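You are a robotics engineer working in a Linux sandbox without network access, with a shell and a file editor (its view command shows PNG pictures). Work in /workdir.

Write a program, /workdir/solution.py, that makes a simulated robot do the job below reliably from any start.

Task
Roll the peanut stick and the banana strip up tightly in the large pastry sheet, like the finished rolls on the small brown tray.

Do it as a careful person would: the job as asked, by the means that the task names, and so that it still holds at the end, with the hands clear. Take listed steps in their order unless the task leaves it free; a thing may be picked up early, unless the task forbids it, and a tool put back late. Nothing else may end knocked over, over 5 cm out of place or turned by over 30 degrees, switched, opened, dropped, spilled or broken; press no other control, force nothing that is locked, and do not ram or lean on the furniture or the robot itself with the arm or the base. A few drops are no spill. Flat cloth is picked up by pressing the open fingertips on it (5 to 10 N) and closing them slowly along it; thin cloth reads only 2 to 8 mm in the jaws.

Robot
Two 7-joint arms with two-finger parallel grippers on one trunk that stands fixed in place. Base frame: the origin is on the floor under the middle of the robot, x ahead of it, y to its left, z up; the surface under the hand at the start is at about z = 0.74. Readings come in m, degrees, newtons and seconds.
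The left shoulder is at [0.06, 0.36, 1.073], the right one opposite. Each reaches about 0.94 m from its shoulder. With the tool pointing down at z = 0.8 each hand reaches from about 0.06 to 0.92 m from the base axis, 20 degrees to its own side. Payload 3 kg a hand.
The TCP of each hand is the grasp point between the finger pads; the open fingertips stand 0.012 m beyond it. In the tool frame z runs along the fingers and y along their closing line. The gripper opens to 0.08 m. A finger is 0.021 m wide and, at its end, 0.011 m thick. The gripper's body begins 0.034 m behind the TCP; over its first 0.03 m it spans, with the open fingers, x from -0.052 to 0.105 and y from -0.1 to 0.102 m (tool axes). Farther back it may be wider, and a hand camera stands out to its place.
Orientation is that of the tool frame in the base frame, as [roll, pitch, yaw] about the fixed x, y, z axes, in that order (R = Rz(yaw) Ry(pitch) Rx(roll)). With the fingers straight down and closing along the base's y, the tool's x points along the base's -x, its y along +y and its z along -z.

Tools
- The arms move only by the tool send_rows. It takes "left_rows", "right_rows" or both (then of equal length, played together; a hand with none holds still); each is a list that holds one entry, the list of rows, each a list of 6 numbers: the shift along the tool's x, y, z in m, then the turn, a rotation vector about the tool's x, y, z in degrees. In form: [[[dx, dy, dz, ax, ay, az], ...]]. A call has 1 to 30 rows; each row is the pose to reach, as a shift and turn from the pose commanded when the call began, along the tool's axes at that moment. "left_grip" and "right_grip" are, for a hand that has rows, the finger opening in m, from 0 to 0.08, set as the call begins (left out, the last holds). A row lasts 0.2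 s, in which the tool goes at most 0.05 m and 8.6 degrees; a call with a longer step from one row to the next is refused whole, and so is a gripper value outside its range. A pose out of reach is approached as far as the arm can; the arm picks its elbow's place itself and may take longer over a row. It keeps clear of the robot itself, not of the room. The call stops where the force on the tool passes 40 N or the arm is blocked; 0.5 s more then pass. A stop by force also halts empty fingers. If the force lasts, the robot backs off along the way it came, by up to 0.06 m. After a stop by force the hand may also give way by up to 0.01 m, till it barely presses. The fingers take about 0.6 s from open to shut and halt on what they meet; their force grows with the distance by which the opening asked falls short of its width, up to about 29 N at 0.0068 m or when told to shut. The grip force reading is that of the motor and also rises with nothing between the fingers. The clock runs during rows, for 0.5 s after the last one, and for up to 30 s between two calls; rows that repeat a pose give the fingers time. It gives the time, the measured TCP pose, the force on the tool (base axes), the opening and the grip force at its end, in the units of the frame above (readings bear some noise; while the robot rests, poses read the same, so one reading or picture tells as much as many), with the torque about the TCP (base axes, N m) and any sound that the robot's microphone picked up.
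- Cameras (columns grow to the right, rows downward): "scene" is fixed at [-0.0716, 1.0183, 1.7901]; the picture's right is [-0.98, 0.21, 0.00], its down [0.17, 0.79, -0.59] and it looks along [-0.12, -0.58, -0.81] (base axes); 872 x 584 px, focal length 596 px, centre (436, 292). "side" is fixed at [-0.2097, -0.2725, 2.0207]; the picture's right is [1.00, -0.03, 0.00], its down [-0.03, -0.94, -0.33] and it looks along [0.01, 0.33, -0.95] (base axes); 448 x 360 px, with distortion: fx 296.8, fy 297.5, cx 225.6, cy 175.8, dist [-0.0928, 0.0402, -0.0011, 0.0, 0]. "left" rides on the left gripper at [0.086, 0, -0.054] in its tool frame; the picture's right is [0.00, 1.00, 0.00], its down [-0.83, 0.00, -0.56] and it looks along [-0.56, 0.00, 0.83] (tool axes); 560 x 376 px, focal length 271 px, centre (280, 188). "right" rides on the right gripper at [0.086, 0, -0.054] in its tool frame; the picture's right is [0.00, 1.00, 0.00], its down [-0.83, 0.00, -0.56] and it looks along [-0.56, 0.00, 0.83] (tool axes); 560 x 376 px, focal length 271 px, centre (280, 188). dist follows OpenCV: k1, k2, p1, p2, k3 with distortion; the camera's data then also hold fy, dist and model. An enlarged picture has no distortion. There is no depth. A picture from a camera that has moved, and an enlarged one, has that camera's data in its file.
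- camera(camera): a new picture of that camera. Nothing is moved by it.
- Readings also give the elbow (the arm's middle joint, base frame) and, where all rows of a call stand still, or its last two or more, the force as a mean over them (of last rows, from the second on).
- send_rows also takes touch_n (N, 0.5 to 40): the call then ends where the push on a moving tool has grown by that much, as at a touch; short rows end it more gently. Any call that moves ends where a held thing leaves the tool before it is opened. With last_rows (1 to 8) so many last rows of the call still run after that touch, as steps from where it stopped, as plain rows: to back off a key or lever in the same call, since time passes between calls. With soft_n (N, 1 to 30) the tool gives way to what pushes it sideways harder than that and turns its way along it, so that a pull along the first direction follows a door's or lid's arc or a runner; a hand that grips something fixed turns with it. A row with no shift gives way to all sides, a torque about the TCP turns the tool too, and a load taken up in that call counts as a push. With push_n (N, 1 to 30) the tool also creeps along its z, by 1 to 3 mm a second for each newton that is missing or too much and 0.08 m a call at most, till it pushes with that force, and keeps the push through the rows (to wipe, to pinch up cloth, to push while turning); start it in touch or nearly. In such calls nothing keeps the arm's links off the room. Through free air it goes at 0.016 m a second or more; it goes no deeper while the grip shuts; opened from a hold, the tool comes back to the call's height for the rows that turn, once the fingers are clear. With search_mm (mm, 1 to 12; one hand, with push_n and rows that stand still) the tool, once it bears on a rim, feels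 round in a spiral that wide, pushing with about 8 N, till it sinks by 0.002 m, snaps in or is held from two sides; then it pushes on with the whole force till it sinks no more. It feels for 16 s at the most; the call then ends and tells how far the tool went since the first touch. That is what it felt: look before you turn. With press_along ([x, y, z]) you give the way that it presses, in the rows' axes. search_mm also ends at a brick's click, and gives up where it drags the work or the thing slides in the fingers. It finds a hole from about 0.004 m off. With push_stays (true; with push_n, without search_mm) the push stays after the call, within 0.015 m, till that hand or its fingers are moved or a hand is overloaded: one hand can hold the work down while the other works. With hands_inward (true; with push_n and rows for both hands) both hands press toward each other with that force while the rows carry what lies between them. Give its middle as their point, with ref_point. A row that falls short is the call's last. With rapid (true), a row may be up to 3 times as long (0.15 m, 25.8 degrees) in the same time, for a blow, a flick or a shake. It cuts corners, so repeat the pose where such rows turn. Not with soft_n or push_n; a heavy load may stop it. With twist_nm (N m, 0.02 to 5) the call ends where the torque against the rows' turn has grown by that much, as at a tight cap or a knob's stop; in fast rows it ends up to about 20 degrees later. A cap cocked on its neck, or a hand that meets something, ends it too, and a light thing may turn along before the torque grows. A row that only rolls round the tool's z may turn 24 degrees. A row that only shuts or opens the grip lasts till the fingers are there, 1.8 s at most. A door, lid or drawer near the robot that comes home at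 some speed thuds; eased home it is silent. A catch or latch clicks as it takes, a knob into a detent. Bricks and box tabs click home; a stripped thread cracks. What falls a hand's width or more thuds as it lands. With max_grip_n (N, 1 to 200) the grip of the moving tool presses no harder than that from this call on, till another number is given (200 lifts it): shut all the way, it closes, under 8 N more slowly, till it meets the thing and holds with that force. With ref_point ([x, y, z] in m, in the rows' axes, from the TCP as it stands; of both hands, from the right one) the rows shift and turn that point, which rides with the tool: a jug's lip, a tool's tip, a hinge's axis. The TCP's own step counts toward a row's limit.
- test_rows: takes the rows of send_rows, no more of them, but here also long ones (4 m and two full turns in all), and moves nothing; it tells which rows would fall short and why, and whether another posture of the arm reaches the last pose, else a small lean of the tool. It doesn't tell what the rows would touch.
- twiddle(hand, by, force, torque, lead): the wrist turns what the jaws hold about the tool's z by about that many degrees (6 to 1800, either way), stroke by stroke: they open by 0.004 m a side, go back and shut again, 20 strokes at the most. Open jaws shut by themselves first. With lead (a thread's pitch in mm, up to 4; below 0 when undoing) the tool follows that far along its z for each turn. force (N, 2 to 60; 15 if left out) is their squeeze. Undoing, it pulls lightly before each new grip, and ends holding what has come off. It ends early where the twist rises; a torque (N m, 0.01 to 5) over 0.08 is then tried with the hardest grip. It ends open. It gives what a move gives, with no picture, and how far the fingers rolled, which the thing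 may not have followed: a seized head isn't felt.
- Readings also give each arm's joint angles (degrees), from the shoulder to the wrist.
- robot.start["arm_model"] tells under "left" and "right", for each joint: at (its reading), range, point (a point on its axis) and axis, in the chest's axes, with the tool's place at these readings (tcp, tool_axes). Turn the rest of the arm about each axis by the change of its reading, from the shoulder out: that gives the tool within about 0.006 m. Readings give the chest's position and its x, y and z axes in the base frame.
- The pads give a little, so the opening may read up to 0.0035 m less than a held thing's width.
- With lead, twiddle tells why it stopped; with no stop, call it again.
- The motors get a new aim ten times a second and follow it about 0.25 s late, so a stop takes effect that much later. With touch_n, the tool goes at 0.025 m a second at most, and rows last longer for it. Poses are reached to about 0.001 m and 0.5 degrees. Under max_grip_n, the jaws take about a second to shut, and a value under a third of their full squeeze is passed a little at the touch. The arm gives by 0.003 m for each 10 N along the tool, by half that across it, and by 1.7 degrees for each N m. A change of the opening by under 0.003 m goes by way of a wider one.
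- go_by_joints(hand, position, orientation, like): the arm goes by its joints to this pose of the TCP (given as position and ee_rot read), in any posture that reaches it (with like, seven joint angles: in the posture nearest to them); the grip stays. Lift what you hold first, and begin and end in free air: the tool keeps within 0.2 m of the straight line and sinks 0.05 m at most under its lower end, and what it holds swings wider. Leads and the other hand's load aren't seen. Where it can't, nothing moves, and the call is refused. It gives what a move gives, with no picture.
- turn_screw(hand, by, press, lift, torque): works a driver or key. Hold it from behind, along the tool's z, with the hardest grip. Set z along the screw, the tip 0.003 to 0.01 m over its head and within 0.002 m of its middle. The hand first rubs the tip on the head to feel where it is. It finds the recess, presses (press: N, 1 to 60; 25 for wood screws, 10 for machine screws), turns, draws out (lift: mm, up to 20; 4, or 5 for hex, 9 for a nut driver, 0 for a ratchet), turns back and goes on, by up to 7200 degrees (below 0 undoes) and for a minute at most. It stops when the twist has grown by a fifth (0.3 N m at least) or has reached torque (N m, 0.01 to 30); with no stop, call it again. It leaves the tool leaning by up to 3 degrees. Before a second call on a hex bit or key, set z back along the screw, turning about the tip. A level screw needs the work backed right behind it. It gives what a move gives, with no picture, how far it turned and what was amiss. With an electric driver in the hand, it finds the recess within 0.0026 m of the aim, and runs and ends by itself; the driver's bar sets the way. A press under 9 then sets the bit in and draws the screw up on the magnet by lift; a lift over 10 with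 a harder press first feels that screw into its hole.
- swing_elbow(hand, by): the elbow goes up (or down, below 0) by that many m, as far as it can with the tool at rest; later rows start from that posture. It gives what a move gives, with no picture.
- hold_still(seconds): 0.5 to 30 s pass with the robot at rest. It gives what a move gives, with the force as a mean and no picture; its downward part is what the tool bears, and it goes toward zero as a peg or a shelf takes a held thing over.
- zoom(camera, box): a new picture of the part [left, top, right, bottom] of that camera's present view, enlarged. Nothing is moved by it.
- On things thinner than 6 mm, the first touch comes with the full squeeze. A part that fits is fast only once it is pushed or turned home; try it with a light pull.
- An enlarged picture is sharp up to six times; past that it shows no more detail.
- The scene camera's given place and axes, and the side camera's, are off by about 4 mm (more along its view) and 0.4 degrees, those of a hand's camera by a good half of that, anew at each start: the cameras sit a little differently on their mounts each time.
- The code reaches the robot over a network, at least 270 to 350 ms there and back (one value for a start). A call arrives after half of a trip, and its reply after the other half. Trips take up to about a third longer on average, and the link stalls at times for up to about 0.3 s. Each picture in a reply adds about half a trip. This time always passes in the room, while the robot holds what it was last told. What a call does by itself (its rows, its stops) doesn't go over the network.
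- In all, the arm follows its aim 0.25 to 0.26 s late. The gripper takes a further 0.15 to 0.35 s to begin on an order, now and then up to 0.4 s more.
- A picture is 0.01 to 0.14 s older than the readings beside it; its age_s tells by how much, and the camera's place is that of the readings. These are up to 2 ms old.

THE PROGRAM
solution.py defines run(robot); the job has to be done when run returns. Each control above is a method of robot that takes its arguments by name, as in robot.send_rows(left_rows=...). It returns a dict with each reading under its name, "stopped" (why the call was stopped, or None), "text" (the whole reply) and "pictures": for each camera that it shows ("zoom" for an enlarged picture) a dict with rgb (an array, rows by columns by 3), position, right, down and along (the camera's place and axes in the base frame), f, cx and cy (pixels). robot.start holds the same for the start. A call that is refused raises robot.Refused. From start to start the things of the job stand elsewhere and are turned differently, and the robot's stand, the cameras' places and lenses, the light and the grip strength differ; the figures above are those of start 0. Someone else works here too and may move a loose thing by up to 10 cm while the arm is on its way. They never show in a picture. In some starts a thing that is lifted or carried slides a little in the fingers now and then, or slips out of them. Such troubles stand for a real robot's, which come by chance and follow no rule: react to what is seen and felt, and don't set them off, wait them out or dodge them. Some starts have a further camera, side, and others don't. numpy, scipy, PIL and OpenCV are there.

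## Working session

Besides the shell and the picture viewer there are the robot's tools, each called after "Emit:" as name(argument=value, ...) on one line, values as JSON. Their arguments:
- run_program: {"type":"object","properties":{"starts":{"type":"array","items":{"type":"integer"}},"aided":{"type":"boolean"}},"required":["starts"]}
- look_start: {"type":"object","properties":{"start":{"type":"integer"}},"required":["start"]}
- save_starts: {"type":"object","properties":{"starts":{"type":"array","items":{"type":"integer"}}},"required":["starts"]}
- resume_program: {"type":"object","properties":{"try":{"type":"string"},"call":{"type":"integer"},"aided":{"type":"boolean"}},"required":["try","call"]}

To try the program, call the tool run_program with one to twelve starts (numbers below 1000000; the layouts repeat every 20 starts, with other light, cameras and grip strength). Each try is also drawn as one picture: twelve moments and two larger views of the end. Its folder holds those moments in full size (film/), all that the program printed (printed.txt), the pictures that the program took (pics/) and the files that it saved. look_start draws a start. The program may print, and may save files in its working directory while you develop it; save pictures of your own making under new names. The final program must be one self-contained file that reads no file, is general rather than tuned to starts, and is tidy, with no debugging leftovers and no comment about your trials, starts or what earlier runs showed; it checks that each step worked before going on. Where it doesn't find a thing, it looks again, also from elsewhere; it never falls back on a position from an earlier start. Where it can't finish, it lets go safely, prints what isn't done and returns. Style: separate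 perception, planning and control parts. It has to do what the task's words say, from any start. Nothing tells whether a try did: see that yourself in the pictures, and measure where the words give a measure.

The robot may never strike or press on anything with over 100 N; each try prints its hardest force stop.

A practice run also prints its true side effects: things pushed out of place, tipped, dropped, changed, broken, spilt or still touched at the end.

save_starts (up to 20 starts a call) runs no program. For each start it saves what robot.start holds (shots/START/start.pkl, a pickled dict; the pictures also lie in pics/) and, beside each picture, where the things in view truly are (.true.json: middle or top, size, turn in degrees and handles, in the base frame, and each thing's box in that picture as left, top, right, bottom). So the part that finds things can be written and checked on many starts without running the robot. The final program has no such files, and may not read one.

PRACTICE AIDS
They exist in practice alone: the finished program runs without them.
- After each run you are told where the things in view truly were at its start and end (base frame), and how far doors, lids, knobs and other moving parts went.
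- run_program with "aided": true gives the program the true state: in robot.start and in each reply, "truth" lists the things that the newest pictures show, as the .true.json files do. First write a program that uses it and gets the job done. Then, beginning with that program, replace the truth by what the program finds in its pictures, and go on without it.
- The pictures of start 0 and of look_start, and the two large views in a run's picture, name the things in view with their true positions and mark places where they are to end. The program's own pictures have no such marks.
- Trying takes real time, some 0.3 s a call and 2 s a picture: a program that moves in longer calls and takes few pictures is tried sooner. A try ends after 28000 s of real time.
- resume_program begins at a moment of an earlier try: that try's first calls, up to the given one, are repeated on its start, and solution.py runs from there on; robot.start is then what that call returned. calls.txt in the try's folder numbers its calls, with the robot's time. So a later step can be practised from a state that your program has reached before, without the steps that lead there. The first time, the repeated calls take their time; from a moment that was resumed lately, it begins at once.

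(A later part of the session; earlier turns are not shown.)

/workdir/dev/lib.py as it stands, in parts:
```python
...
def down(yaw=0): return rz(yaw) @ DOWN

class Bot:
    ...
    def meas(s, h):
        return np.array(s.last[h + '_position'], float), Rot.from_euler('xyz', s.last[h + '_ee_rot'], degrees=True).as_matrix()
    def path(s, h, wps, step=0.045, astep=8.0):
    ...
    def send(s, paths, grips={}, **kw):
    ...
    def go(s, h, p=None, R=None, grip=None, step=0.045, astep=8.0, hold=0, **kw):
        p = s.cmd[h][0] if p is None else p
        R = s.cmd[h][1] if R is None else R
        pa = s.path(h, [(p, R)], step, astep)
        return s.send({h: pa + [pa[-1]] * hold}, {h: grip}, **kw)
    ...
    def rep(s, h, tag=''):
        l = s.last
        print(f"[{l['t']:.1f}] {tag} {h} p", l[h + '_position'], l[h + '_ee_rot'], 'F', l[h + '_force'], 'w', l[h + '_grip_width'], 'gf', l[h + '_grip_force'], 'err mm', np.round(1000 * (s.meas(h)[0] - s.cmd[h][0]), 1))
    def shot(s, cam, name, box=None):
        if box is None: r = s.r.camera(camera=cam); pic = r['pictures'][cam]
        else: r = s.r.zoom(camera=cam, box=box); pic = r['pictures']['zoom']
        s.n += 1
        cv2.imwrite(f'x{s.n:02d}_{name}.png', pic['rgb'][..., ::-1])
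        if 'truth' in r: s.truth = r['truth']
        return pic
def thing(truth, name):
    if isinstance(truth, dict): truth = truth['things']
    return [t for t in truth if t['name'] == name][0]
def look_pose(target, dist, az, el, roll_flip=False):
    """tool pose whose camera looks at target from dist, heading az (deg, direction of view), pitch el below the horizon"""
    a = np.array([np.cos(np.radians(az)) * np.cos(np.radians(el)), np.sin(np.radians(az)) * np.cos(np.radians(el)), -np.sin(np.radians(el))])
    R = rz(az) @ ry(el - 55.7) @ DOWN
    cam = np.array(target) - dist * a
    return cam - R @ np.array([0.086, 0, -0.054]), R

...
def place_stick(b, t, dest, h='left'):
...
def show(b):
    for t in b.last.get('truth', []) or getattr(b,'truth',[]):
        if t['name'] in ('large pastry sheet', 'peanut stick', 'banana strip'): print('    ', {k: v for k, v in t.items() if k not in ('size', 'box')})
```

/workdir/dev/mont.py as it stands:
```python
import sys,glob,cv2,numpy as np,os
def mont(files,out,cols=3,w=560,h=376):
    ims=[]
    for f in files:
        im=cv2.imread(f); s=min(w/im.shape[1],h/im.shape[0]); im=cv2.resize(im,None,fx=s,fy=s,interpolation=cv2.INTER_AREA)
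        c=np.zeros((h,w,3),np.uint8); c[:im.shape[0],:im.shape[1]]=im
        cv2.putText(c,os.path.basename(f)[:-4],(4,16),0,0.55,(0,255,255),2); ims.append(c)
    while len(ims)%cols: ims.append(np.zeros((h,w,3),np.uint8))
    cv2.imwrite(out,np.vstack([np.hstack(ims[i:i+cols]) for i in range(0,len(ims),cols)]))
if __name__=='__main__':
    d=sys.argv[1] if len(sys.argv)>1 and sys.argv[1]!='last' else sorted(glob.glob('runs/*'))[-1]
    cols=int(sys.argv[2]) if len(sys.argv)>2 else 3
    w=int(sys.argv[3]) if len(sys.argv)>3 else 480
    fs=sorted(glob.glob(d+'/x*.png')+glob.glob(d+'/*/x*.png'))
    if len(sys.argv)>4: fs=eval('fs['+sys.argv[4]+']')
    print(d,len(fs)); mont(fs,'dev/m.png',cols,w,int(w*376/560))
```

View /workdir/dev/m.png

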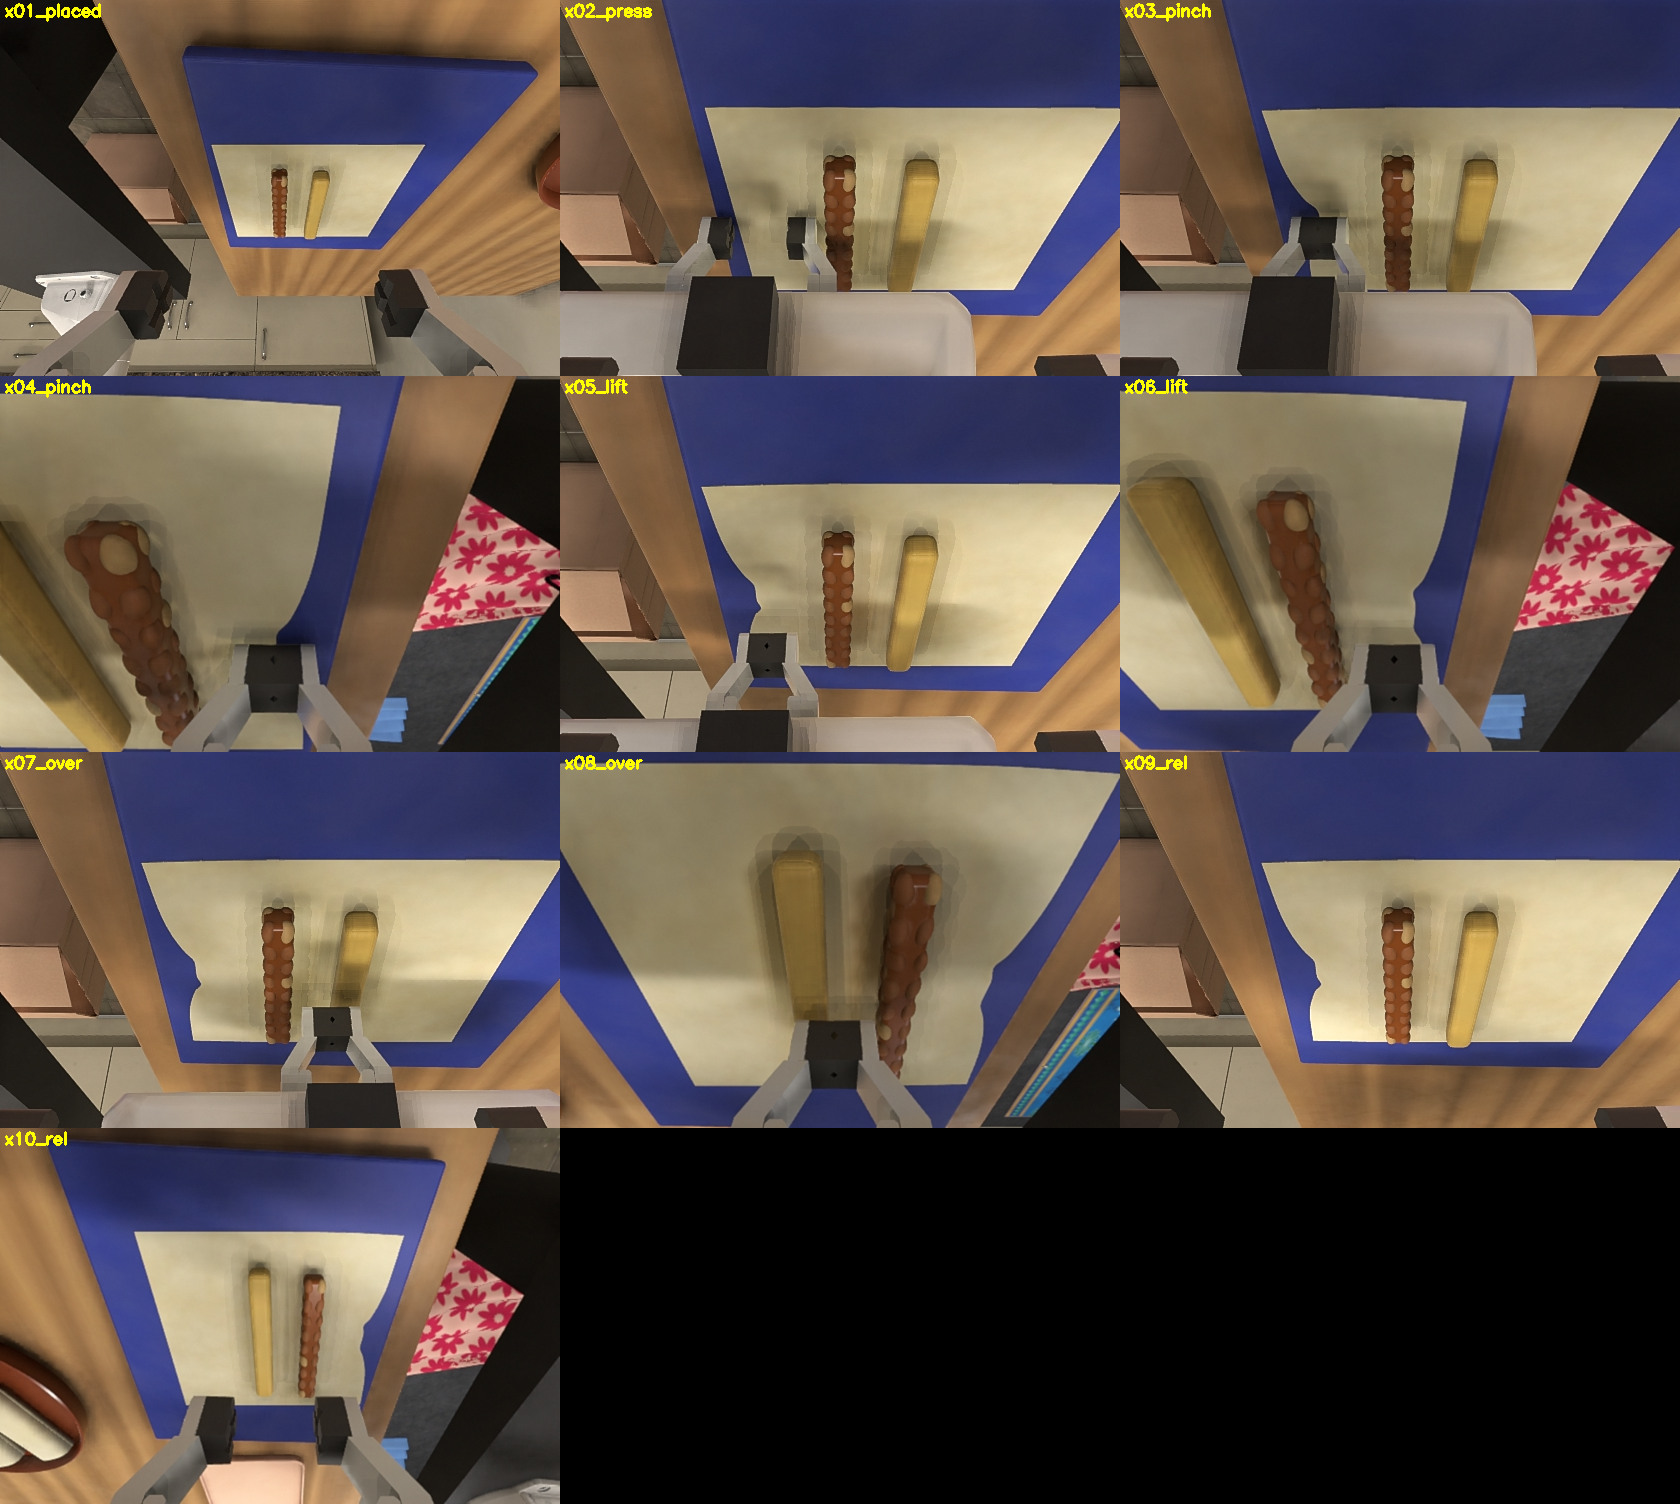

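```bash
cd /workdir; python3 - <<'EOF'
s=open('dev/lib.py').read()
s=s.replace("pic['rgb'][..., ::-1])","(pic['rgb'][::-1, ::-1] if pic['down'][2] > 0 else pic['rgb'])[..., ::-1])")
s+='''
def proj(pic, P):
    d = np.array(P) - pic['position']; z = d @ pic['along']
    return np.array([pic['cx'] + pic['f'] * (d @ pic['right']) / z, pic['cy'] + pic['f'] * (d @ pic['down']) / z])
def campose(b, h):
    p, R = b.meas(h)
    return dict(position=p + R @ [0.086, 0, -0.054], right=R[:, 1], down=R @ [-0.8265, 0, -0.5629], along=R @ [-0.5629, 0, 0.8265], f=271.3, cx=280, cy=188)
def zshot(b, h, name, P, width):
    c = campose(b, h); u, v = proj(c, P); w = 271.3 * width / ((np.array(P) - c['position']) @ c['along']) / 2; hh = w * 376 / 560
    return b.shot(h, name, [int(max(0, u - w)), int(max(0, v - hh)), int(min(560, u + w)), int(min(376, v + hh))])
'''
open('dev/lib.py','w').write(s)
EOF
cat > dev/e3.py <<'EOF'
def run(robot):
    b = Bot(robot); T = robot.start['truth']
    t0=time.time()
    sh = np.array(thing(T, 'large pastry sheet')['centre']); x0 = sh[0]-0.085; y0=sh[1]; z0=0.756
    p, R = look_pose([x0+0.07,y0,z0+0.01], 0.30, -90, 18)
    print(p)
    b.send({'left': b.path('left', [([p[0],0.3,0.95], down(-90)), (p,R)]), 'right': b.path('right', [([x0+0.03,y0,0.9], down(90))])})
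    b.rep('left')
    def trial(tag, x, y, yaw, w, F, **kw):
        b.go('right', [x, y, z0+0.05], down(yaw), grip=w)
        b.go('right', [x, y, z0+0.015], step=0.02)
        b.go('right', push_n=F, hold=4); b.rep('right',tag+' press')
        b.go('right', push_n=F, hold=6, grip=0.0, **kw); b.rep('right',tag+' pinch')
        zshot(b,'left',tag+'pinch',[x,y,z0+0.01],0.15)
        b.go('right', [x, y, z0+0.045], down(yaw), step=0.008); b.rep('right',tag+' lift')
        zshot(b,'left',tag+'lift',[x0+0.07,y,z0+0.02],0.25); show(b)
        b.go('right', [x, y, z0+0.02], step=0.008)
        b.go('right', [x, y, z0+0.07], grip=0.04, step=0.01)
        zshot(b,'left',tag+'rel',[x0+0.07,y,z0+0.02],0.25); show(b)
    trial('A', x0+0.025, y0, 90, 0.03, 7)
    trial('B', x0+0.17-0.008, y0, 90, 0.05, 7)
    trial('C', x0+0.085, y0+0.07, 0, 0.04, 7)
    print(time.time()-t0)
EOF
cat dev/lib.py dev/e3.py > solution.py
```

```text
(no output)
```

Emit:
run_program(starts=[0], aided=true)

```text
start 0: the program ran to its end; ended at 53 s after 31 calls; force stops 0; side effects: none; picture: runs/004_start0/film.png
truly, at the start (base frame, m): large pastry sheet middle [0.429, 0.0, 0.756]; peanut stick middle [0.43, 0.288, 0.752], turned -89.0 degrees; banana strip middle [0.353, 0.304, 0.748], turned -64.0 degrees; blue pastry board middle [0.444, 0.011, 0.748], turned -93.0 degrees; filling dish middle [0.458, 0.289, 0.745], turned -89.0 degrees; finished pastry roll middle [0.704, 0.088, 0.754], turned -73.0 degrees; small brown tray middle [0.734, 0.096, 0.751], turned -76.0 degrees; finished pastry roll middle [0.76, 0.102, 0.754], turned -80.0 degrees
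truly, at the end (base frame, m): large pastry sheet middle [0.448, 0.021, 0.757]; peanut stick middle [0.43, 0.288, 0.752], turned -89.0 degrees; banana strip middle [0.353, 0.304, 0.748], turned -64.0 degrees; blue pastry board middle [0.444, 0.011, 0.748], turned -93.0 degrees; filling dish middle [0.458, 0.289, 0.745], turned -89.0 degrees; finished pastry roll middle [0.704, 0.088, 0.754], turned -73.0 degrees; small brown tray middle [0.734, 0.096, 0.751], turned -76.0 degrees; finished pastry roll middle [0.76, 0.102, 0.754], turned -80.0 degrees
 'tilt': 0, 'foot_top_z': [0.74, 0.756]}
[27.2] B press right p [0.5051, 0.0003, 0.769] [179.7, -0.3, -89.9] F [0.1, -1.8, 6.9] w 0.05 gf 0.5 err mm [0. 0. 0.]
[30.0] B pinch right p [0.5035, 0.0015, 0.769] [179.8, -0.1, -90.1] F [-2.0, 1.1, 6.4] w 0.0023 gf 29.1 err mm [0. 0. 0.]
[32.3] B lift right p [0.5069, -0.001, 0.798] [179.8, -0.3, -90.2] F [-1.1, 0.2, -0.2] w 0.0023 gf 28.8 err mm [ 0.9 -1.  -3. ]
     {'name': 'large pastry sheet', 'centre': [0.452, 0.0, 0.763], 'corners': [[0.537, -0.074, 0.766], [0.538, 0.064, 0.756], [0.37, 0.076, 0.756], [0.368, -0.072, 0.756]], 'top_z': 0.791}
     {'name': 'peanut stick', 'centre': [0.43, 0.288, 0.752], 'yaw': -89.0, 'tilt': 0, 'foot_top_z': [0.744, 0.76]}
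     {'name': 'banana strip', 'centre': [0.353, 0.304, 0.748], 'yaw': -64.0, 'tilt': 0, 'foot_top_z': [0.74, 0.756]}
     {'name': 'large pastry sheet', 'centre': [0.453, 0.0, 0.757], 'corners': [[0.537, -0.073, 0.756], [0.538, 0.069, 0.756], [0.37, 0.076, 0.756], [0.368, -0.072, 0.756]], 'top_z': 0.767}
     {'name': 'peanut stick', 'centre': [0.43, 0.288, 0.752], 'yaw': -89.0, 'tilt': 0, 'foot_top_z': [0.744, 0.76]}
     {'name': 'banana strip', 'centre': [0.353, 0.304, 0.748], 'yaw': -64.0, 'tilt': 0, 'foot_top_z': [0.74, 0.756]}
[43.4] C press right p [0.4305, 0.0683, 0.7689] [-179.6, -0.1, -179.9] F [1.3, -1.0, 6.8] w 0.0404 gf 1.8 err mm [0. 0. 0.]
[46.0] C pinch right p [0.4303, 0.0675, 0.7691] [-179.7, 0.2, -179.9] F [1.7, -1.5, 5.9] w 0.0019 gf 29.0 err mm [0. 0. 0.]
[48.3] C lift right p [0.4279, 0.0696, 0.7961] [180.0, -0.4, -179.8] F [-2.1, -3.4, -1.8] w 0.0019 gf 28.9 err mm [-1.1 -0.4 -4.9]
     {'name': 'large pastry sheet', 'centre': [0.448, 0.02, 0.763], 'corners': [[0.532, -0.052, 0.756], [0.521, 0.096, 0.756], [0.376, 0.094, 0.78], [0.363, -0.049, 0.756]], 'top_z': 0.795}
     {'name': 'peanut stick', 'centre': [0.43, 0.288, 0.752], 'yaw': -89.0, 'tilt': 0, 'foot_top_z': [0.744, 0.76]}
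     {'name': 'banana strip', 'centre': [0.353, 0.304, 0.748], 'yaw': -64.0, 'tilt': 0, 'foot_top_z': [0.74, 0.756]}
     {'name': 'large pastry sheet', 'centre': [0.448, 0.021, 0.757], 'corners': [[0.532, -0.052, 0.756], [0.523, 0.096, 0.756], [0.379, 0.101, 0.756], [0.363, -0.048, 0.756]], 'top_z': 0.771}
     {'name': 'peanut stick', 'centre': [0.43, 0.288, 0.752], 'yaw': -89.0, 'tilt': 0, 'foot_top_z': [0.744, 0.76]}
     {'name': 'banana strip', 'centre': [0.353, 0.304, 0.748], 'yaw': -64.0, 'tilt': 0, 'foot_top_z': [0.74, 0.756]}
184.59671568870544
```

```bash
cd /workdir; python3 dev/mont.py last 3 560
```

```text
runs/004_start0 9
```

View /workdir/dev/m.png

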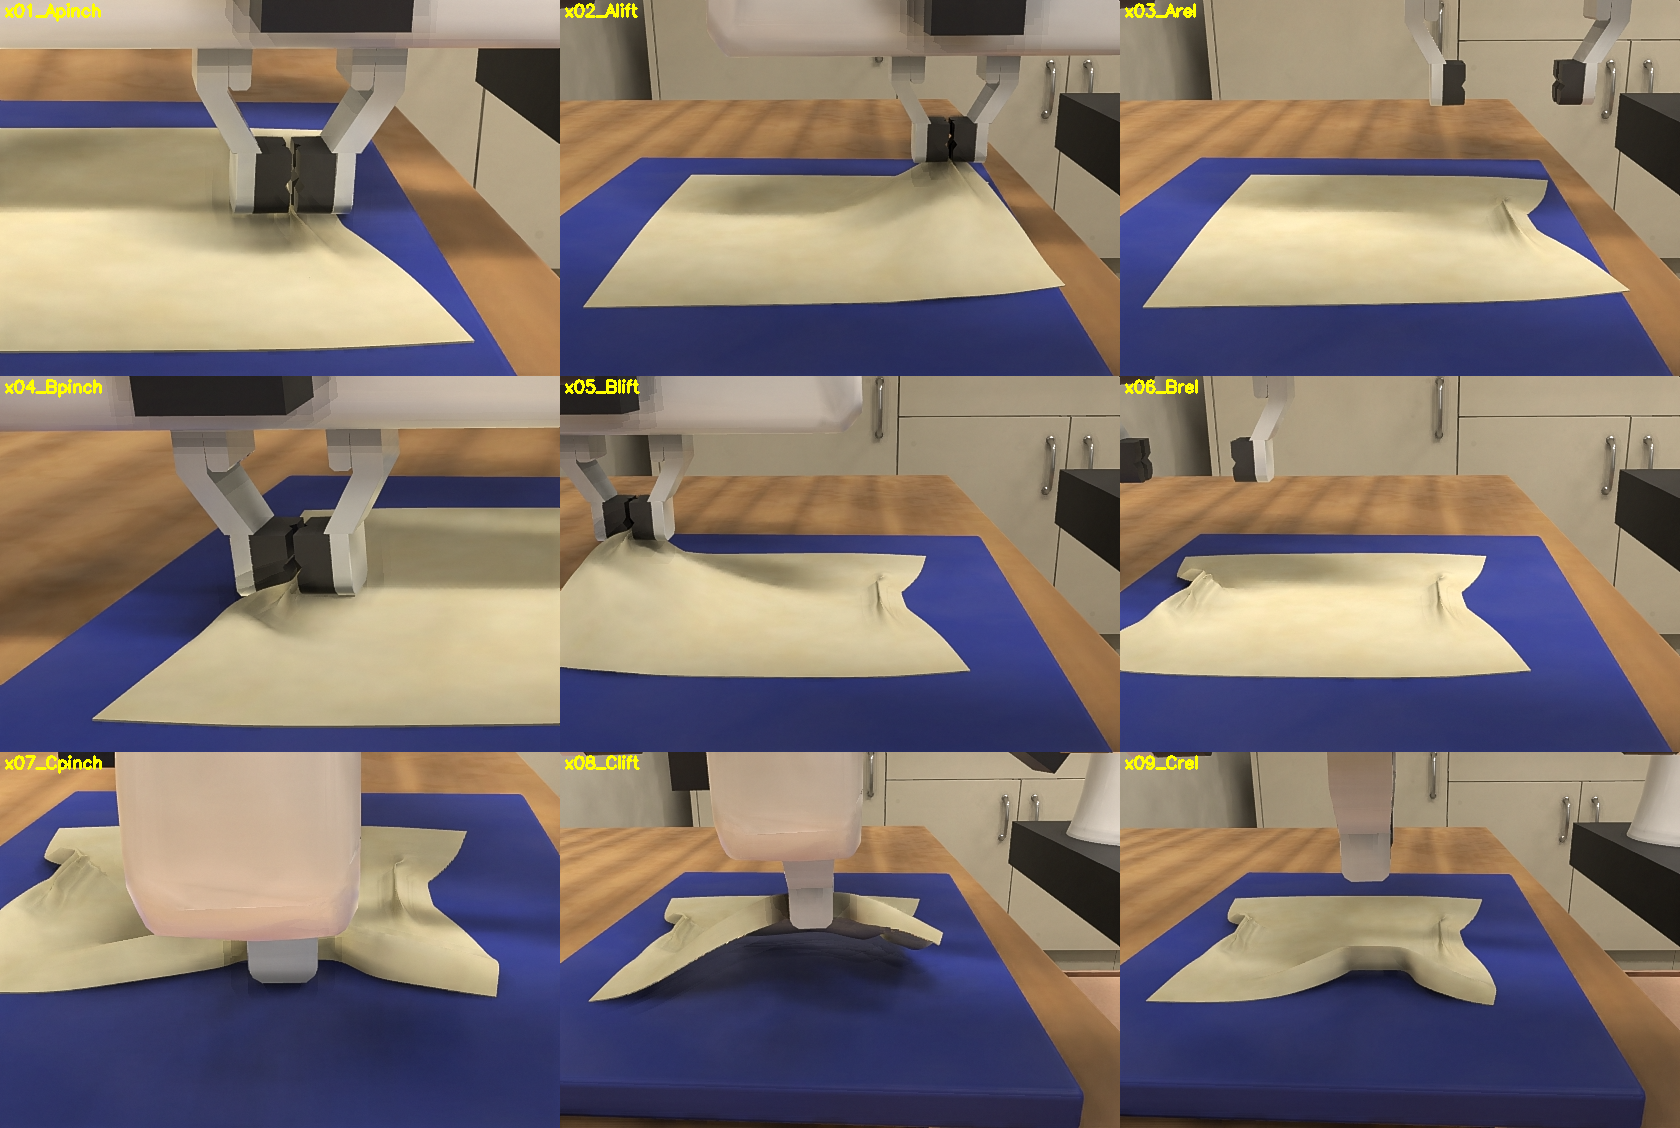

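Emit:
save_starts(starts=[20,40,60,80,100,120])

```text
shots/20: start.pkl, pics/000_scene.true.json, pics/000_right.true.json, pics/000_left.true.json, pics/000_side.true.json
shots/40: start.pkl, pics/000_scene.true.json, pics/000_right.true.json, pics/000_left.true.json, pics/000_side.true.json
shots/60: start.pkl, pics/000_scene.true.json, pics/000_right.true.json, pics/000_left.true.json, pics/000_side.true.json
shots/80: start.pkl, pics/000_scene.true.json, pics/000_right.true.json, pics/000_left.true.json, pics/000_side.true.json
shots/100: start.pkl, pics/000_scene.true.json, pics/000_right.true.json, pics/000_left.true.json, pics/000_side.true.json
shots/120: start.pkl, pics/000_scene.true.json, pics/000_right.true.json, pics/000_left.true.json, pics/000_side.true.json
```

```bash
cd /workdir; head -8 runs/004_start0/printed.txt; python3 -c "
import pickle
for s in [0,20,40,60,80,100,120]:
    d=pickle.load(open(f'shots/{s}/start.pkl','rb'))
    print(s,d['left_position'],d['right_position'],d['left_force'],d['pictures']['scene']['position'],d['pictures']['scene']['age_s'],d['pictures']['left']['position'],d['pictures']['left']['along'],d['pictures']['left']['f'],list(d['pictures']))
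"; cat shots/20/pics/000_scene.true.json
```

```text
[0.414      0.18424927 0.86857035]
[4.2]  left p [0.4131, 0.1874, 0.8691] [-180.0, 37.7, 90.1] F [-0.6, 0.1, -0.1] w 0.0803 gf 0.1 err mm [-0.9  3.2  0.5]
[8.6] A press right p [0.3685, -0.0007, 0.7692] [180.0, 0.0, -90.0] F [-1.1, -1.2, 6.9] w 0.0304 gf 0.0 err mm [0. 0. 0.]
[15.7] A pinch right p [0.3687, -0.0003, 0.7692] [-179.8, 0.3, -90.0] F [-0.8, 0.6, 7.3] w 0.0023 gf 5.0 err mm [0. 0. 0.]
[17.8] A lift right p [0.3684, -0.0001, 0.7984] [180.0, -0.3, -90.0] F [0.2, -0.9, -0.3] w 0.0023 gf 4.4 err mm [-0.6 -0.1 -2.6]
     {'name': 'large pastry sheet', 'centre': [0.422, 0.0, 0.762], 'corners': [[0.503, -0.085, 0.756], [0.504, 0.085, 0.756], [0.335, 0.069, 0.756], [0.334, -0.067, 0.756]], 'top_z': 0.788}
     {'name': 'peanut stick', 'centre': [0.43, 0.288, 0.752], 'yaw': -89.0, 'tilt': 0, 'foot_top_z': [0.744, 0.76]}
     {'name': 'banana strip', 'centre': [0.353, 0.304, 0.748], 'yaw': -64.0, 'tilt': 0, 'foot_top_z': [0.74, 0.756]}
0 [0.3961, 0.4239, 1.0803] [0.4795, -0.0739, 1.0089] [0.4, 0.0, -0.4] [-0.0716  1.0183  1.7901] 0.112 [0.3114 0.4233 1.1353] [ 0.5629  0.0013 -0.8265] 271.3 ['scene', 'right', 'left', 'side']
20 [0.4111, 0.3319, 1.0241] [0.482, -0.055, 1.0196] [-1.0, -0.5, 0.0] [0.0534 1.438  1.8421] 0.114 [0.3246 0.3316 1.0792] [ 5.612e-01  1.000e-04 -8.277e-01] 271.3 ['scene', 'right', 'left', 'side']
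40 [0.3849, 0.3675, 1.0679] [0.5702, 0.0208, 1.0625] [1.3, -0.3, -0.2] [-0.2953  1.1988  1.6963] 0.1 [0.3    0.3677 1.1231] [ 5.623e-01 -7.000e-04 -8.269e-01] 271.3 ['scene', 'right', 'left', 'side']
60 [0.4498, 0.4992, 1.0425] [0.4849, 0.0178, 1.0461] [-0.4, 0.2, -0.4] [-0.0787  1.2036  1.6081] 0.021 [0.3642 0.4979 1.0976] [ 5.626e-01 -8.000e-04 -8.268e-01] 271.3 ['scene', 'right', 'left', 'side']
80 [0.4811, 0.3732, 1.0442] [0.6544, -0.0282, 1.0545] [0.1, -0.2, -0.1] [0.4118 1.1255 1.6163] 0.09 [0.396  0.3723 1.0995] [ 5.621e-01 -1.000e-04 -8.270e-01] 271.3 ['scene', 'right', 'left', 'side']
100 [0.3893, 0.4022, 1.0331] [0.6406, -0.0403, 1.0099] [0.5, 0.0, 0.0] [ 0.2449 -1.6035  1.8573] 0.037 [0.3048 0.4015 1.0882] [ 5.602e-01 -3.000e-04 -8.284e-01] 271.3 ['scene', 'right', 'left', 'side']
120 [0.4551, 0.3748, 1.0386] [0.6498, -0.0849, 0.9932] [-0.3, 0.7, -1.3] [-0.0489 -1.0244  1.4493] 0.094 [0.3682 0.3748 1.0936] [ 0.5629 -0.0012 -0.8265] 271.3 ['scene', 'right', 'left', 'side']
{"time_s": 0.0, "things": [{"name": "large pastry sheet", "centre": [0.429, 0.0, 0.756], "corners": [[0.514, -0.085, 0.756], [0.514, 0.085, 0.756], [0.344, 0.085, 0.756], [0.344, -0.085, 0.756]], "top_z": 0.756, "box": [61, 274, 146, 334]}, {"name": "peanut stick", "centre": [0.43, 0.288, 0.752], "size": [0.12, 0.016, 0.016], "yaw": -89.0, "tilt": 0, "foot_top_z": [0.744, 0.76], "box": [90, 372, 102, 419]}, {"name": "banana strip", "centre": [0.353, 0.304, 0.748], "size": [0.12, 0.016, 0.016], "yaw": -64.0, "tilt": 0, "foot_top_z": [0.74, 0.756], "box": [121, 376, 154, 415]}, {"name": "blue pastry board", "centre": [0.444, 0.011, 0.748], "size": [0.28, 0.22, 0.016], "yaw": -93.0, "tilt": 0, "foot_top_z": [0.74, 0.756], "box": [35, 264, 155, 362]}, {"name": "filling dish", "centre": [0.458, 0.288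, 0.745], "size": [0.17, 0.14, 0.01], "yaw": -89.0, "tilt": 0, "foot_top_z": [0.74, 0.75], "box": [39, 364, 121, 440]}, {"name": "finished pastry roll", "centre": [0.704, 0.088, 0.754], "size": [0.17, 0.036, 0.02], "yaw": -73.0, "tilt": 2, "foot_top_z": [0.743, 0.765]}, {"name": "small brown tray", "centre": [0.734, 0.096, 0.751], "size": [0.22, 0.22, 0.023], "yaw": -76.0, "tilt": 0, "foot_top_z": [0.74, 0.763], "box": [0, 328, 5, 359]}, {"name": "finished pastry roll", "centre": [0.76, 0.102, 0.754], "size": [0.17, 0.036, 0.02], "yaw": -80.0, "tilt": 2, "foot_top_z": [0.743, 0.765]}]}
```

```bash
cd /workdir; cat runs/004_start0/calls.txt | tr '\n' ';'; echo; cat runs/003_start0/calls.txt | tr '\n' ';'; cat > dev/e4.py <<'EOF'
import os
def run(robot):
    b = Bot(robot); T = robot.start['truth']
    print(os.getcwd())
    k = {0.3961:0,0.4111:1,0.3849:2,0.4498:3}[robot.start['left_position'][0]]
    t0=time.time()
    sh = np.array(thing(T, 'large pastry sheet')['centre']); x0 = sh[0]-0.085; y0=sh[1]; z0=0.756
    b.go('right', [0.4,-0.35,1.0], down(90))
    place_stick(b, thing(T,'peanut stick'), [x0+0.065, y0, z0+0.009])
    place_stick(b, thing(T,'banana strip'), [x0+0.098, y0, z0+0.009])
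    p, R = look_pose([x0+0.07,y0,z0+0.01], 0.30, -90, 18)
    b.go('left', [p[0],0.25,0.9], down(-90), grip=0.08)
    b.send({'left': b.path('left', [(p,R)]), 'right': b.path('right', [([x0+0.03,y0,0.9], down(90))])})
    def trial(tag, x, y, yaw, w, F, s, **kw):
        print(tag, 'w',w,'F',F)
        b.go('right', [x, y, z0+0.05], down(yaw), grip=w)
        b.go('right', [x, y, z0+0.015], step=0.02)
        b.go('right', push_n=F, hold=4); b.rep('right',tag+' press')
        b.go('right', push_n=F, hold=6, grip=0.0, **kw); b.rep('right',tag+' pinch')
        print([l for l in b.last['text'].split('\n') if not l.startswith(('left','right','chest'))])
        zshot(b,'left',tag+'pinch',[x,y,z0+0.01],0.15)
        b.go('right', [x+s*0.015, y, z0+0.045], down(yaw), step=0.008); b.rep('right',tag+' lift')
        zshot(b,'left',tag+'lift',[x0+0.085,y,z0+0.02],0.25)
        b.go('right', [x+s*0.005, y, z0+0.02], step=0.008)
        b.go('right', [x, y, z0+0.07], grip=0.04, step=0.01)
        zshot(b,'left',tag+'rel',[x0+0.085,y,z0+0.02],0.25)
    # (opening, distance of the inner pad from the edge, force)
    sets=[[(0.035,0.015,7),(0.02,0.012,7)],[(0.035,0.025,7),(0.035,0.010,7)],[(0.022,0.030,7),(0.035,0.02,3)],[(0.05,0.020,10),(0.04,0.03,10)]][k]
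    w,d,F=sets[0]; trial(f'{k}N', x0+d-w/2, y0, 90, w, F, 1)
    w,d,F=sets[1]; trial(f'{k}F', x0+0.17-d+w/2, y0, 90, w, F, -1)
    print(time.time()-t0)
EOF
cat dev/lib.py dev/e4.py > solution.py
```

```text
1 4.2 s send_rows;2 5.6 s send_rows;3 6.8 s send_rows;4 8.6 s send_rows;5 15.7 s send_rows;6 16.0 s zoom;7 17.8 s send_rows;8 18.1 s zoom;9 19.9 s send_rows;10 21.9 s send_rows;11 22.3 s zoom;12 24.2 s send_rows;13 25.4 s send_rows;14 27.2 s send_rows;15 30.0 s send_rows;16 30.3 s zoom;17 32.3 s send_rows;18 32.6 s zoom;19 34.4 s send_rows;20 36.5 s send_rows;21 36.8 s zoom;22 40.2 s send_rows;23 41.5 s send_rows;24 43.4 s send_rows;25 46.0 s send_rows;26 46.3 s zoom;27 48.3 s send_rows;28 48.7 s zoom;29 50.5 s send_rows;30 52.5 s send_rows;31 52.9 s zoom;
1 3.2 s send_rows;2 6.4 s send_rows;3 8.0 s send_rows;4 10.6 s send_rows;5 13.3 s send_rows;6 14.9 s send_rows;7 16.9 s send_rows;8 18.3 s send_rows;9 20.6 s send_rows;10 22.2 s send_rows;11 24.8 s send_rows;12 27.7 s send_rows;13 29.3 s send_rows;14 30.8 s send_rows;15 32.2 s send_rows;16 35.2 s send_rows;17 37.6 s send_rows;18 37.9 s camera;19 40.7 s send_rows;20 42.0 s send_rows;21 44.0 s send_rows;22 44.4 s zoom;23 51.4 s send_rows;24 51.8 s zoom;25 52.3 s camera;26 54.5 s send_rows;27 54.9 s zoom;28 55.4 s camera;29 58.8 s send_rows;30 59.2 s zoom;31 59.7 s camera;32 61.3 s send_rows;33 63.1 s send_rows;34 63.5 s zoom;35 64.0 s camera;
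```

Emit:
run_program(starts=[0,20,40,60], aided=true)

```text
start 0: the program ran to its end; ended at 68 s after 37 calls; force stops 1, the hardest at 40 N; side effects: none; picture: runs/006_start0/film.png
truly, at the start (base frame, m): large pastry sheet middle [0.429, 0.0, 0.756]; peanut stick middle [0.43, 0.288, 0.752], turned -89.0 degrees; banana strip middle [0.353, 0.304, 0.748], turned -64.0 degrees; blue pastry board middle [0.444, 0.011, 0.748], turned -93.0 degrees; filling dish middle [0.458, 0.289, 0.745], turned -89.0 degrees; finished pastry roll middle [0.704, 0.088, 0.754], turned -73.0 degrees; small brown tray middle [0.734, 0.096, 0.751], turned -76.0 degrees; finished pastry roll middle [0.76, 0.102, 0.754], turned -80.0 degrees
truly, at the end (base frame, m): large pastry sheet middle [0.431, 0.0, 0.756]; peanut stick middle [0.411, -0.001, 0.765], turned -90.0 degrees; banana strip middle [0.444, -0.002, 0.765], turned -90.0 degrees; blue pastry board middle [0.444, 0.011, 0.748], turned -93.0 degrees; filling dish middle [0.458, 0.289, 0.745], turned -89.0 degrees; finished pastry roll middle [0.704, 0.088, 0.754], turned -73.0 degrees; small brown tray middle [0.734, 0.096, 0.751], turned -76.0 degrees; finished pastry roll middle [0.76, 0.102, 0.754], turned -80.0 degrees
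/workdir/runs/006_start0
[10.4] grasp left p [0.4299, 0.2879, 0.7572] [179.8, -0.2, 91.1] F [0.7, -0.4, -1.5] w 0.0152 gf 11.3 err mm [-0.1 -0.1 -0.8]
[14.7] put left p [0.4086, -0.0013, 0.7711] [179.8, -0.1, 90.1] F [-0.2, 0.0, 0.1] w 0.0151 gf 11.4 err mm [-0.4 -1.3 -0.4]
[24.6] grasp left p [0.3528, 0.3051, 0.752] [-179.9, -0.2, 115.8] F [0.9, -0.6, -0.5] w 0.0152 gf 11.5 err mm [-0.2  1.1 -2. ]
[30.7] put left p [0.4417, -0.0013, 0.7707] [179.9, 0.0, 89.8] F [-0.3, 0.5, 0.3] w 0.0152 gf 10.9 err mm [-0.3 -1.3 -0.8]
0N w 0.035 F 7
[43.2] 0N press right p [0.3422, 0.0005, 0.7691] [-179.7, 0.1, -90.0] F [-1.0, -0.9, 6.5] w 0.0346 gf 0.0 err mm [0. 0. 0.]
[46.2] 0N pinch right p [0.3422, 0.0014, 0.7691] [-179.6, 0.2, -90.0] F [0.3, 0.3, 7.1] w 0.0001 gf 22.9 err mm [0. 0. 0.]
['t: 46.2']
[48.6] 0N lift right p [0.3558, -0.0009, 0.7995] [179.8, -0.3, -90.0] F [0.1, 0.9, -0.5] w 0.0001 gf 22.5 err mm [-0.7 -0.9 -1.5]
0F w 0.02 F 7
STOP stopped in row 2 (right hand): the force on the tool passed its limit at 40 N (the readings are from after the stop); the commanded pose is now the measured one
[58.2] 0F press right p [0.5114, 0.0002, 0.7691] [179.6, -0.2, -89.9] F [-2.4, -2.6, 5.9] w 0.0202 gf 0.7 err mm [0. 0. 0.]
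[60.8] 0F pinch right p [0.5109, 0.0004, 0.7692] [179.7, -0.1, -89.9] F [-3.0, 0.6, 6.8] w 0.0 gf 20.8 err mm [0. 0. 0.]
['t: 60.8', 'stops so far: 1, the hardest at 40 N']
[63.2] 0F lift right p [0.4986, -0.0013, 0.7976] [179.7, -0.2, -89.9] F [-0.1, 0.0, -0.6] w 0.0 gf 20.8 err mm [ 1.6 -1.3 -3.4]
148.03231811523438

start 20: the program ran to its end; ended at 68 s after 37 calls; force stops 0; side effects: none; picture: runs/006_start20/film.png
truly, at the start (base frame, m): large pastry sheet middle [0.429, 0.0, 0.756]; peanut stick middle [0.43, 0.288, 0.752], turned -89.0 degrees; banana strip middle [0.353, 0.304, 0.748], turned -64.0 degrees; blue pastry board middle [0.444, 0.011, 0.748], turned -93.0 degrees; filling dish middle [0.458, 0.288, 0.745], turned -89.0 degrees; finished pastry roll middle [0.704, 0.088, 0.754], turned -73.0 degrees; small brown tray middle [0.734, 0.096, 0.751], turned -76.0 degrees; finished pastry roll middle [0.76, 0.102, 0.754], turned -80.0 degrees
truly, at the end (base frame, m): large pastry sheet middle [0.429, 0.0, 0.756]; peanut stick middle [0.408, 0.0, 0.765], turned -90.0 degrees; banana strip middle [0.442, -0.001, 0.765], turned -90.0 degrees; blue pastry board middle [0.444, 0.011, 0.748], turned -93.0 degrees; filling dish middle [0.458, 0.288, 0.745], turned -89.0 degrees; finished pastry roll middle [0.704, 0.088, 0.754], turned -73.0 degrees; small brown tray middle [0.734, 0.096, 0.751], turned -76.0 degrees; finished pastry roll middle [0.76, 0.102, 0.754], turned -80.0 degrees
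/workdir/runs/006_start20
[10.9] grasp left p [0.4294, 0.2886, 0.7572] [179.8, 0.2, 91.1] F [0.1, 0.5, 0.3] w 0.0154 gf 8.1 err mm [-0.6  0.6 -0.8]
[15.2] put left p [0.4082, 0.0002, 0.7709] [179.9, 0.1, 89.9] F [0.5, 0.6, 0.0] w 0.0154 gf 7.9 err mm [-0.8  0.2 -0.6]
[24.9] grasp left p [0.3529, 0.3044, 0.7539] [-180.0, -0.2, 116.0] F [-0.6, 0.4, 0.8] w 0.0153 gf 8.3 err mm [-0.1  0.4 -0.1]
[29.5] put left p [0.442, -0.0017, 0.7711] [179.8, 0.0, 90.2] F [-0.3, -0.5, -0.5] w 0.0153 gf 8.5 err mm [ 0.  -1.7 -0.4]
1N w 0.035 F 7
[43.4] 1N press right p [0.3516, -0.0, 0.7687] [-179.6, -0.1, -90.1] F [-1.6, -2.9, 7.1] w 0.0346 gf 0.0 err mm [0. 0. 0.]
[46.3] 1N pinch right p [0.3533, 0.0005, 0.769] [-179.8, 0.2, -90.2] F [2.1, -1.8, 8.9] w 0.0015 gf 41.8 err mm [0. 0. 0.]
['t: 46.3']
[48.6] 1N lift right p [0.364, -0.0008, 0.7978] [179.9, 0.0, -90.1] F [1.2, 0.5, 0.2] w 0.0015 gf 41.5 err mm [-2.5 -0.8 -3.2]
1F w 0.035 F 7
[58.1] 1F press right p [0.5192, -0.0008, 0.7688] [179.8, 0.0, -89.9] F [1.3, 0.1, 6.1] w 0.0354 gf 0.0 err mm [0. 0. 0.]
[60.7] 1F pinch right p [0.517, -0.0001, 0.7688] [179.7, 0.1, -89.9] F [-3.9, -0.6, 8.3] w 0.0001 gf 30.1 err mm [0. 0. 0.]
['t: 60.7']
[63.2] 1F lift right p [0.5079, -0.0009, 0.7985] [-179.9, -0.3, -90.0] F [-0.7, -0.5, 0.8] w 0.0001 gf 30.4 err mm [ 1.4 -0.9 -2.5]
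158.0981936454773

start 40: the program ran to its end; ended at 69 s after 37 calls; force stops 0; side effects: none; picture: runs/006_start40/film.png
truly, at the start (base frame, m): large pastry sheet middle [0.429, 0.0, 0.756]; peanut stick middle [0.43, 0.288, 0.752], turned -89.0 degrees; banana strip middle [0.353, 0.304, 0.748], turned -64.0 degrees; blue pastry board middle [0.444, 0.011, 0.748], turned -93.0 degrees; finished pastry roll middle [0.704, 0.088, 0.754], turned -73.0 degrees; filling dish middle [0.458, 0.289, 0.745], turned -89.0 degrees; small brown tray middle [0.734, 0.096, 0.751], turned -76.0 degrees; finished pastry roll middle [0.76, 0.102, 0.754], turned -80.0 degrees
truly, at the end (base frame, m): large pastry sheet middle [0.427, 0.0, 0.756]; peanut stick middle [0.407, 0.001, 0.765], turned -89.0 degrees; banana strip middle [0.439, 0.001, 0.765], turned -89.0 degrees; blue pastry board middle [0.444, 0.011, 0.748], turned -93.0 degrees; filling dish middle [0.458, 0.289, 0.745], turned -89.0 degrees; finished pastry roll middle [0.704, 0.088, 0.754], turned -73.0 degrees; small brown tray middle [0.734, 0.096, 0.751], turned -76.0 degrees; finished pastry roll middle [0.76, 0.102, 0.754], turned -80.0 degrees
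/workdir/runs/006_start40
[10.7] grasp left p [0.4304, 0.2874, 0.7582] [179.9, 0.2, 91.0] F [-0.1, -0.6, -0.6] w 0.015 gf 11.9 err mm [ 0.4 -0.6  0.2]
[16.5] put left p [0.4092, 0.0001, 0.7727] [-179.9, -0.2, 90.0] F [0.0, 0.0, 0.1] w 0.0149 gf 12.6 err mm [0.2 0.1 1.2]
[26.4] grasp left p [0.3525, 0.3039, 0.7551] [-180.0, -0.1, 115.9] F [-0.5, -0.6, -0.3] w 0.0149 gf 12.1 err mm [-0.5 -0.1  1.1]
[30.9] put left p [0.4416, 0.0003, 0.7728] [179.9, 0.1, 90.2] F [-0.3, -0.3, -0.1] w 0.0148 gf 12.3 err mm [-0.4  0.3  1.3]
2N w 0.022 F 7
[43.6] 2N press right p [0.3645, 0.001, 0.7691] [-180.0, -0.1, -90.2] F [-1.7, -2.1, 8.2] w 0.0222 gf 0.1 err mm [0. 0. 0.]
[46.8] 2N pinch right p [0.3648, 0.0014, 0.7691] [-179.9, 0.1, -90.1] F [-1.1, -2.6, 10.3] w 0.0015 gf 25.9 err mm [0. 0. 0.]
['t: 46.8']
[49.1] 2N lift right p [0.3778, -0.0006, 0.7986] [-179.9, 0.1, -90.2] F [0.4, -0.1, 0.0] w 0.0015 gf 26.0 err mm [-0.2 -0.6 -2.4]
2F w 0.035 F 3
[58.8] 2F press right p [0.5101, -0.0025, 0.769] [179.9, -0.1, -90.0] F [0.6, -0.2, 2.9] w 0.0348 gf 0.1 err mm [0. 0. 0.]
[61.4] 2F pinch right p [0.5097, -0.0021, 0.769] [179.8, -0.1, -90.0] F [-0.8, -0.3, 3.6] w 0.0 gf 20.6 err mm [0. 0. 0.]
['t: 61.4']
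[63.8] 2F lift right p [0.4968, -0.0014, 0.801] [179.9, -0.1, -90.1] F [-0.3, 0.2, 0.3] w 0.0 gf 20.4 err mm [ 0.3 -1.4  0. ]
163.66379165649414

start 60: the program ran to its end; ended at 69 s after 37 calls; force stops 0; side effects: none; picture: runs/006_start60/film.png
truly, at the start (base frame, m): large pastry sheet middle [0.429, 0.0, 0.756]; peanut stick middle [0.43, 0.288, 0.752], turned -89.0 degrees; banana strip middle [0.353, 0.304, 0.748], turned -64.0 degrees; blue pastry board middle [0.444, 0.011, 0.748], turned -93.0 degrees; filling dish middle [0.458, 0.288, 0.745], turned -89.0 degrees; finished pastry roll middle [0.704, 0.088, 0.754], turned -73.0 degrees; small brown tray middle [0.734, 0.096, 0.751], turned -76.0 degrees; finished pastry roll middle [0.76, 0.102, 0.754], turned -80.0 degrees
truly, at the end (base frame, m): large pastry sheet middle [0.425, 0.0, 0.756]; peanut stick middle [0.406, -0.003, 0.765], turned -92.0 degrees; banana strip middle [0.437, 0.001, 0.765], turned -92.0 degrees; blue pastry board middle [0.444, 0.011, 0.748], turned -93.0 degrees; filling dish middle [0.458, 0.288, 0.745], turned -89.0 degrees; finished pastry roll middle [0.704, 0.088, 0.754], turned -73.0 degrees; small brown tray middle [0.734, 0.096, 0.751], turned -76.0 degrees; finished pastry roll middle [0.76, 0.102, 0.754], turned -80.0 degrees
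/workdir/runs/006_start60
[11.4] grasp left p [0.4314, 0.2897, 0.7567] [180.0, 0.2, 90.9] F [-0.5, 0.6, 0.1] w 0.0155 gf 9.4 err mm [ 1.4  1.7 -1.3]
[15.7] put left p [0.4108, -0.0019, 0.7705] [-179.8, 0.1, 90.0] F [-0.4, -0.3, -0.8] w 0.0155 gf 9.3 err mm [ 1.8 -1.9 -1. ]
[25.3] grasp left p [0.354, 0.3047, 0.7547] [179.9, 0.0, 116.1] F [0.4, 0.2, -0.1] w 0.0152 gf 10.4 err mm [1.  0.7 0.7]
[29.8] put left p [0.4422, 0.0014, 0.771] [-179.9, 0.1, 90.1] F [-2.6, -0.4, 4.9] w 0.0152 gf 10.6 err mm [ 0.2  1.4 -0.5]
3N w 0.05 F 10
[43.6] 3N press right p [0.3416, 0.0004, 0.7689] [-179.6, 0.1, -90.0] F [-3.0, -1.0, 8.1] w 0.0494 gf 0.0 err mm [0. 0. 0.]
[46.7] 3N pinch right p [0.3436, 0.0014, 0.769] [-179.8, 0.1, -90.3] F [2.7, -0.6, 9.7] w 0.0015 gf 39.9 err mm [0. 0. 0.]
['t: 46.7']
[49.0] 3N lift right p [0.3523, -0.001, 0.7984] [180.0, 0.0, -89.7] F [-0.8, 0.4, 0.5] w 0.0015 gf 39.7 err mm [-1.7 -1.  -2.6]
3F w 0.04 F 10
[59.2] 3F press right p [0.5022, 0.0016, 0.7689] [179.7, 0.0, -89.6] F [-0.3, -2.1, 9.7] w 0.0405 gf 0.1 err mm [0. 0. 0.]
[61.9] 3F pinch right p [0.5002, 0.0028, 0.7692] [179.7, 0.1, -89.5] F [-4.7, -0.7, 10.1] w 0.0 gf 35.2 err mm [0. 0. 0.]
['t: 61.9']
[64.3] 3F lift right p [0.49, -0.0022, 0.7962] [-179.7, 0.0, -90.1] F [-0.4, 0.8, -1.0] w 0.0 gf 30.7 err mm [ 1.  -2.2 -4.8]
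190.92840838432312
```

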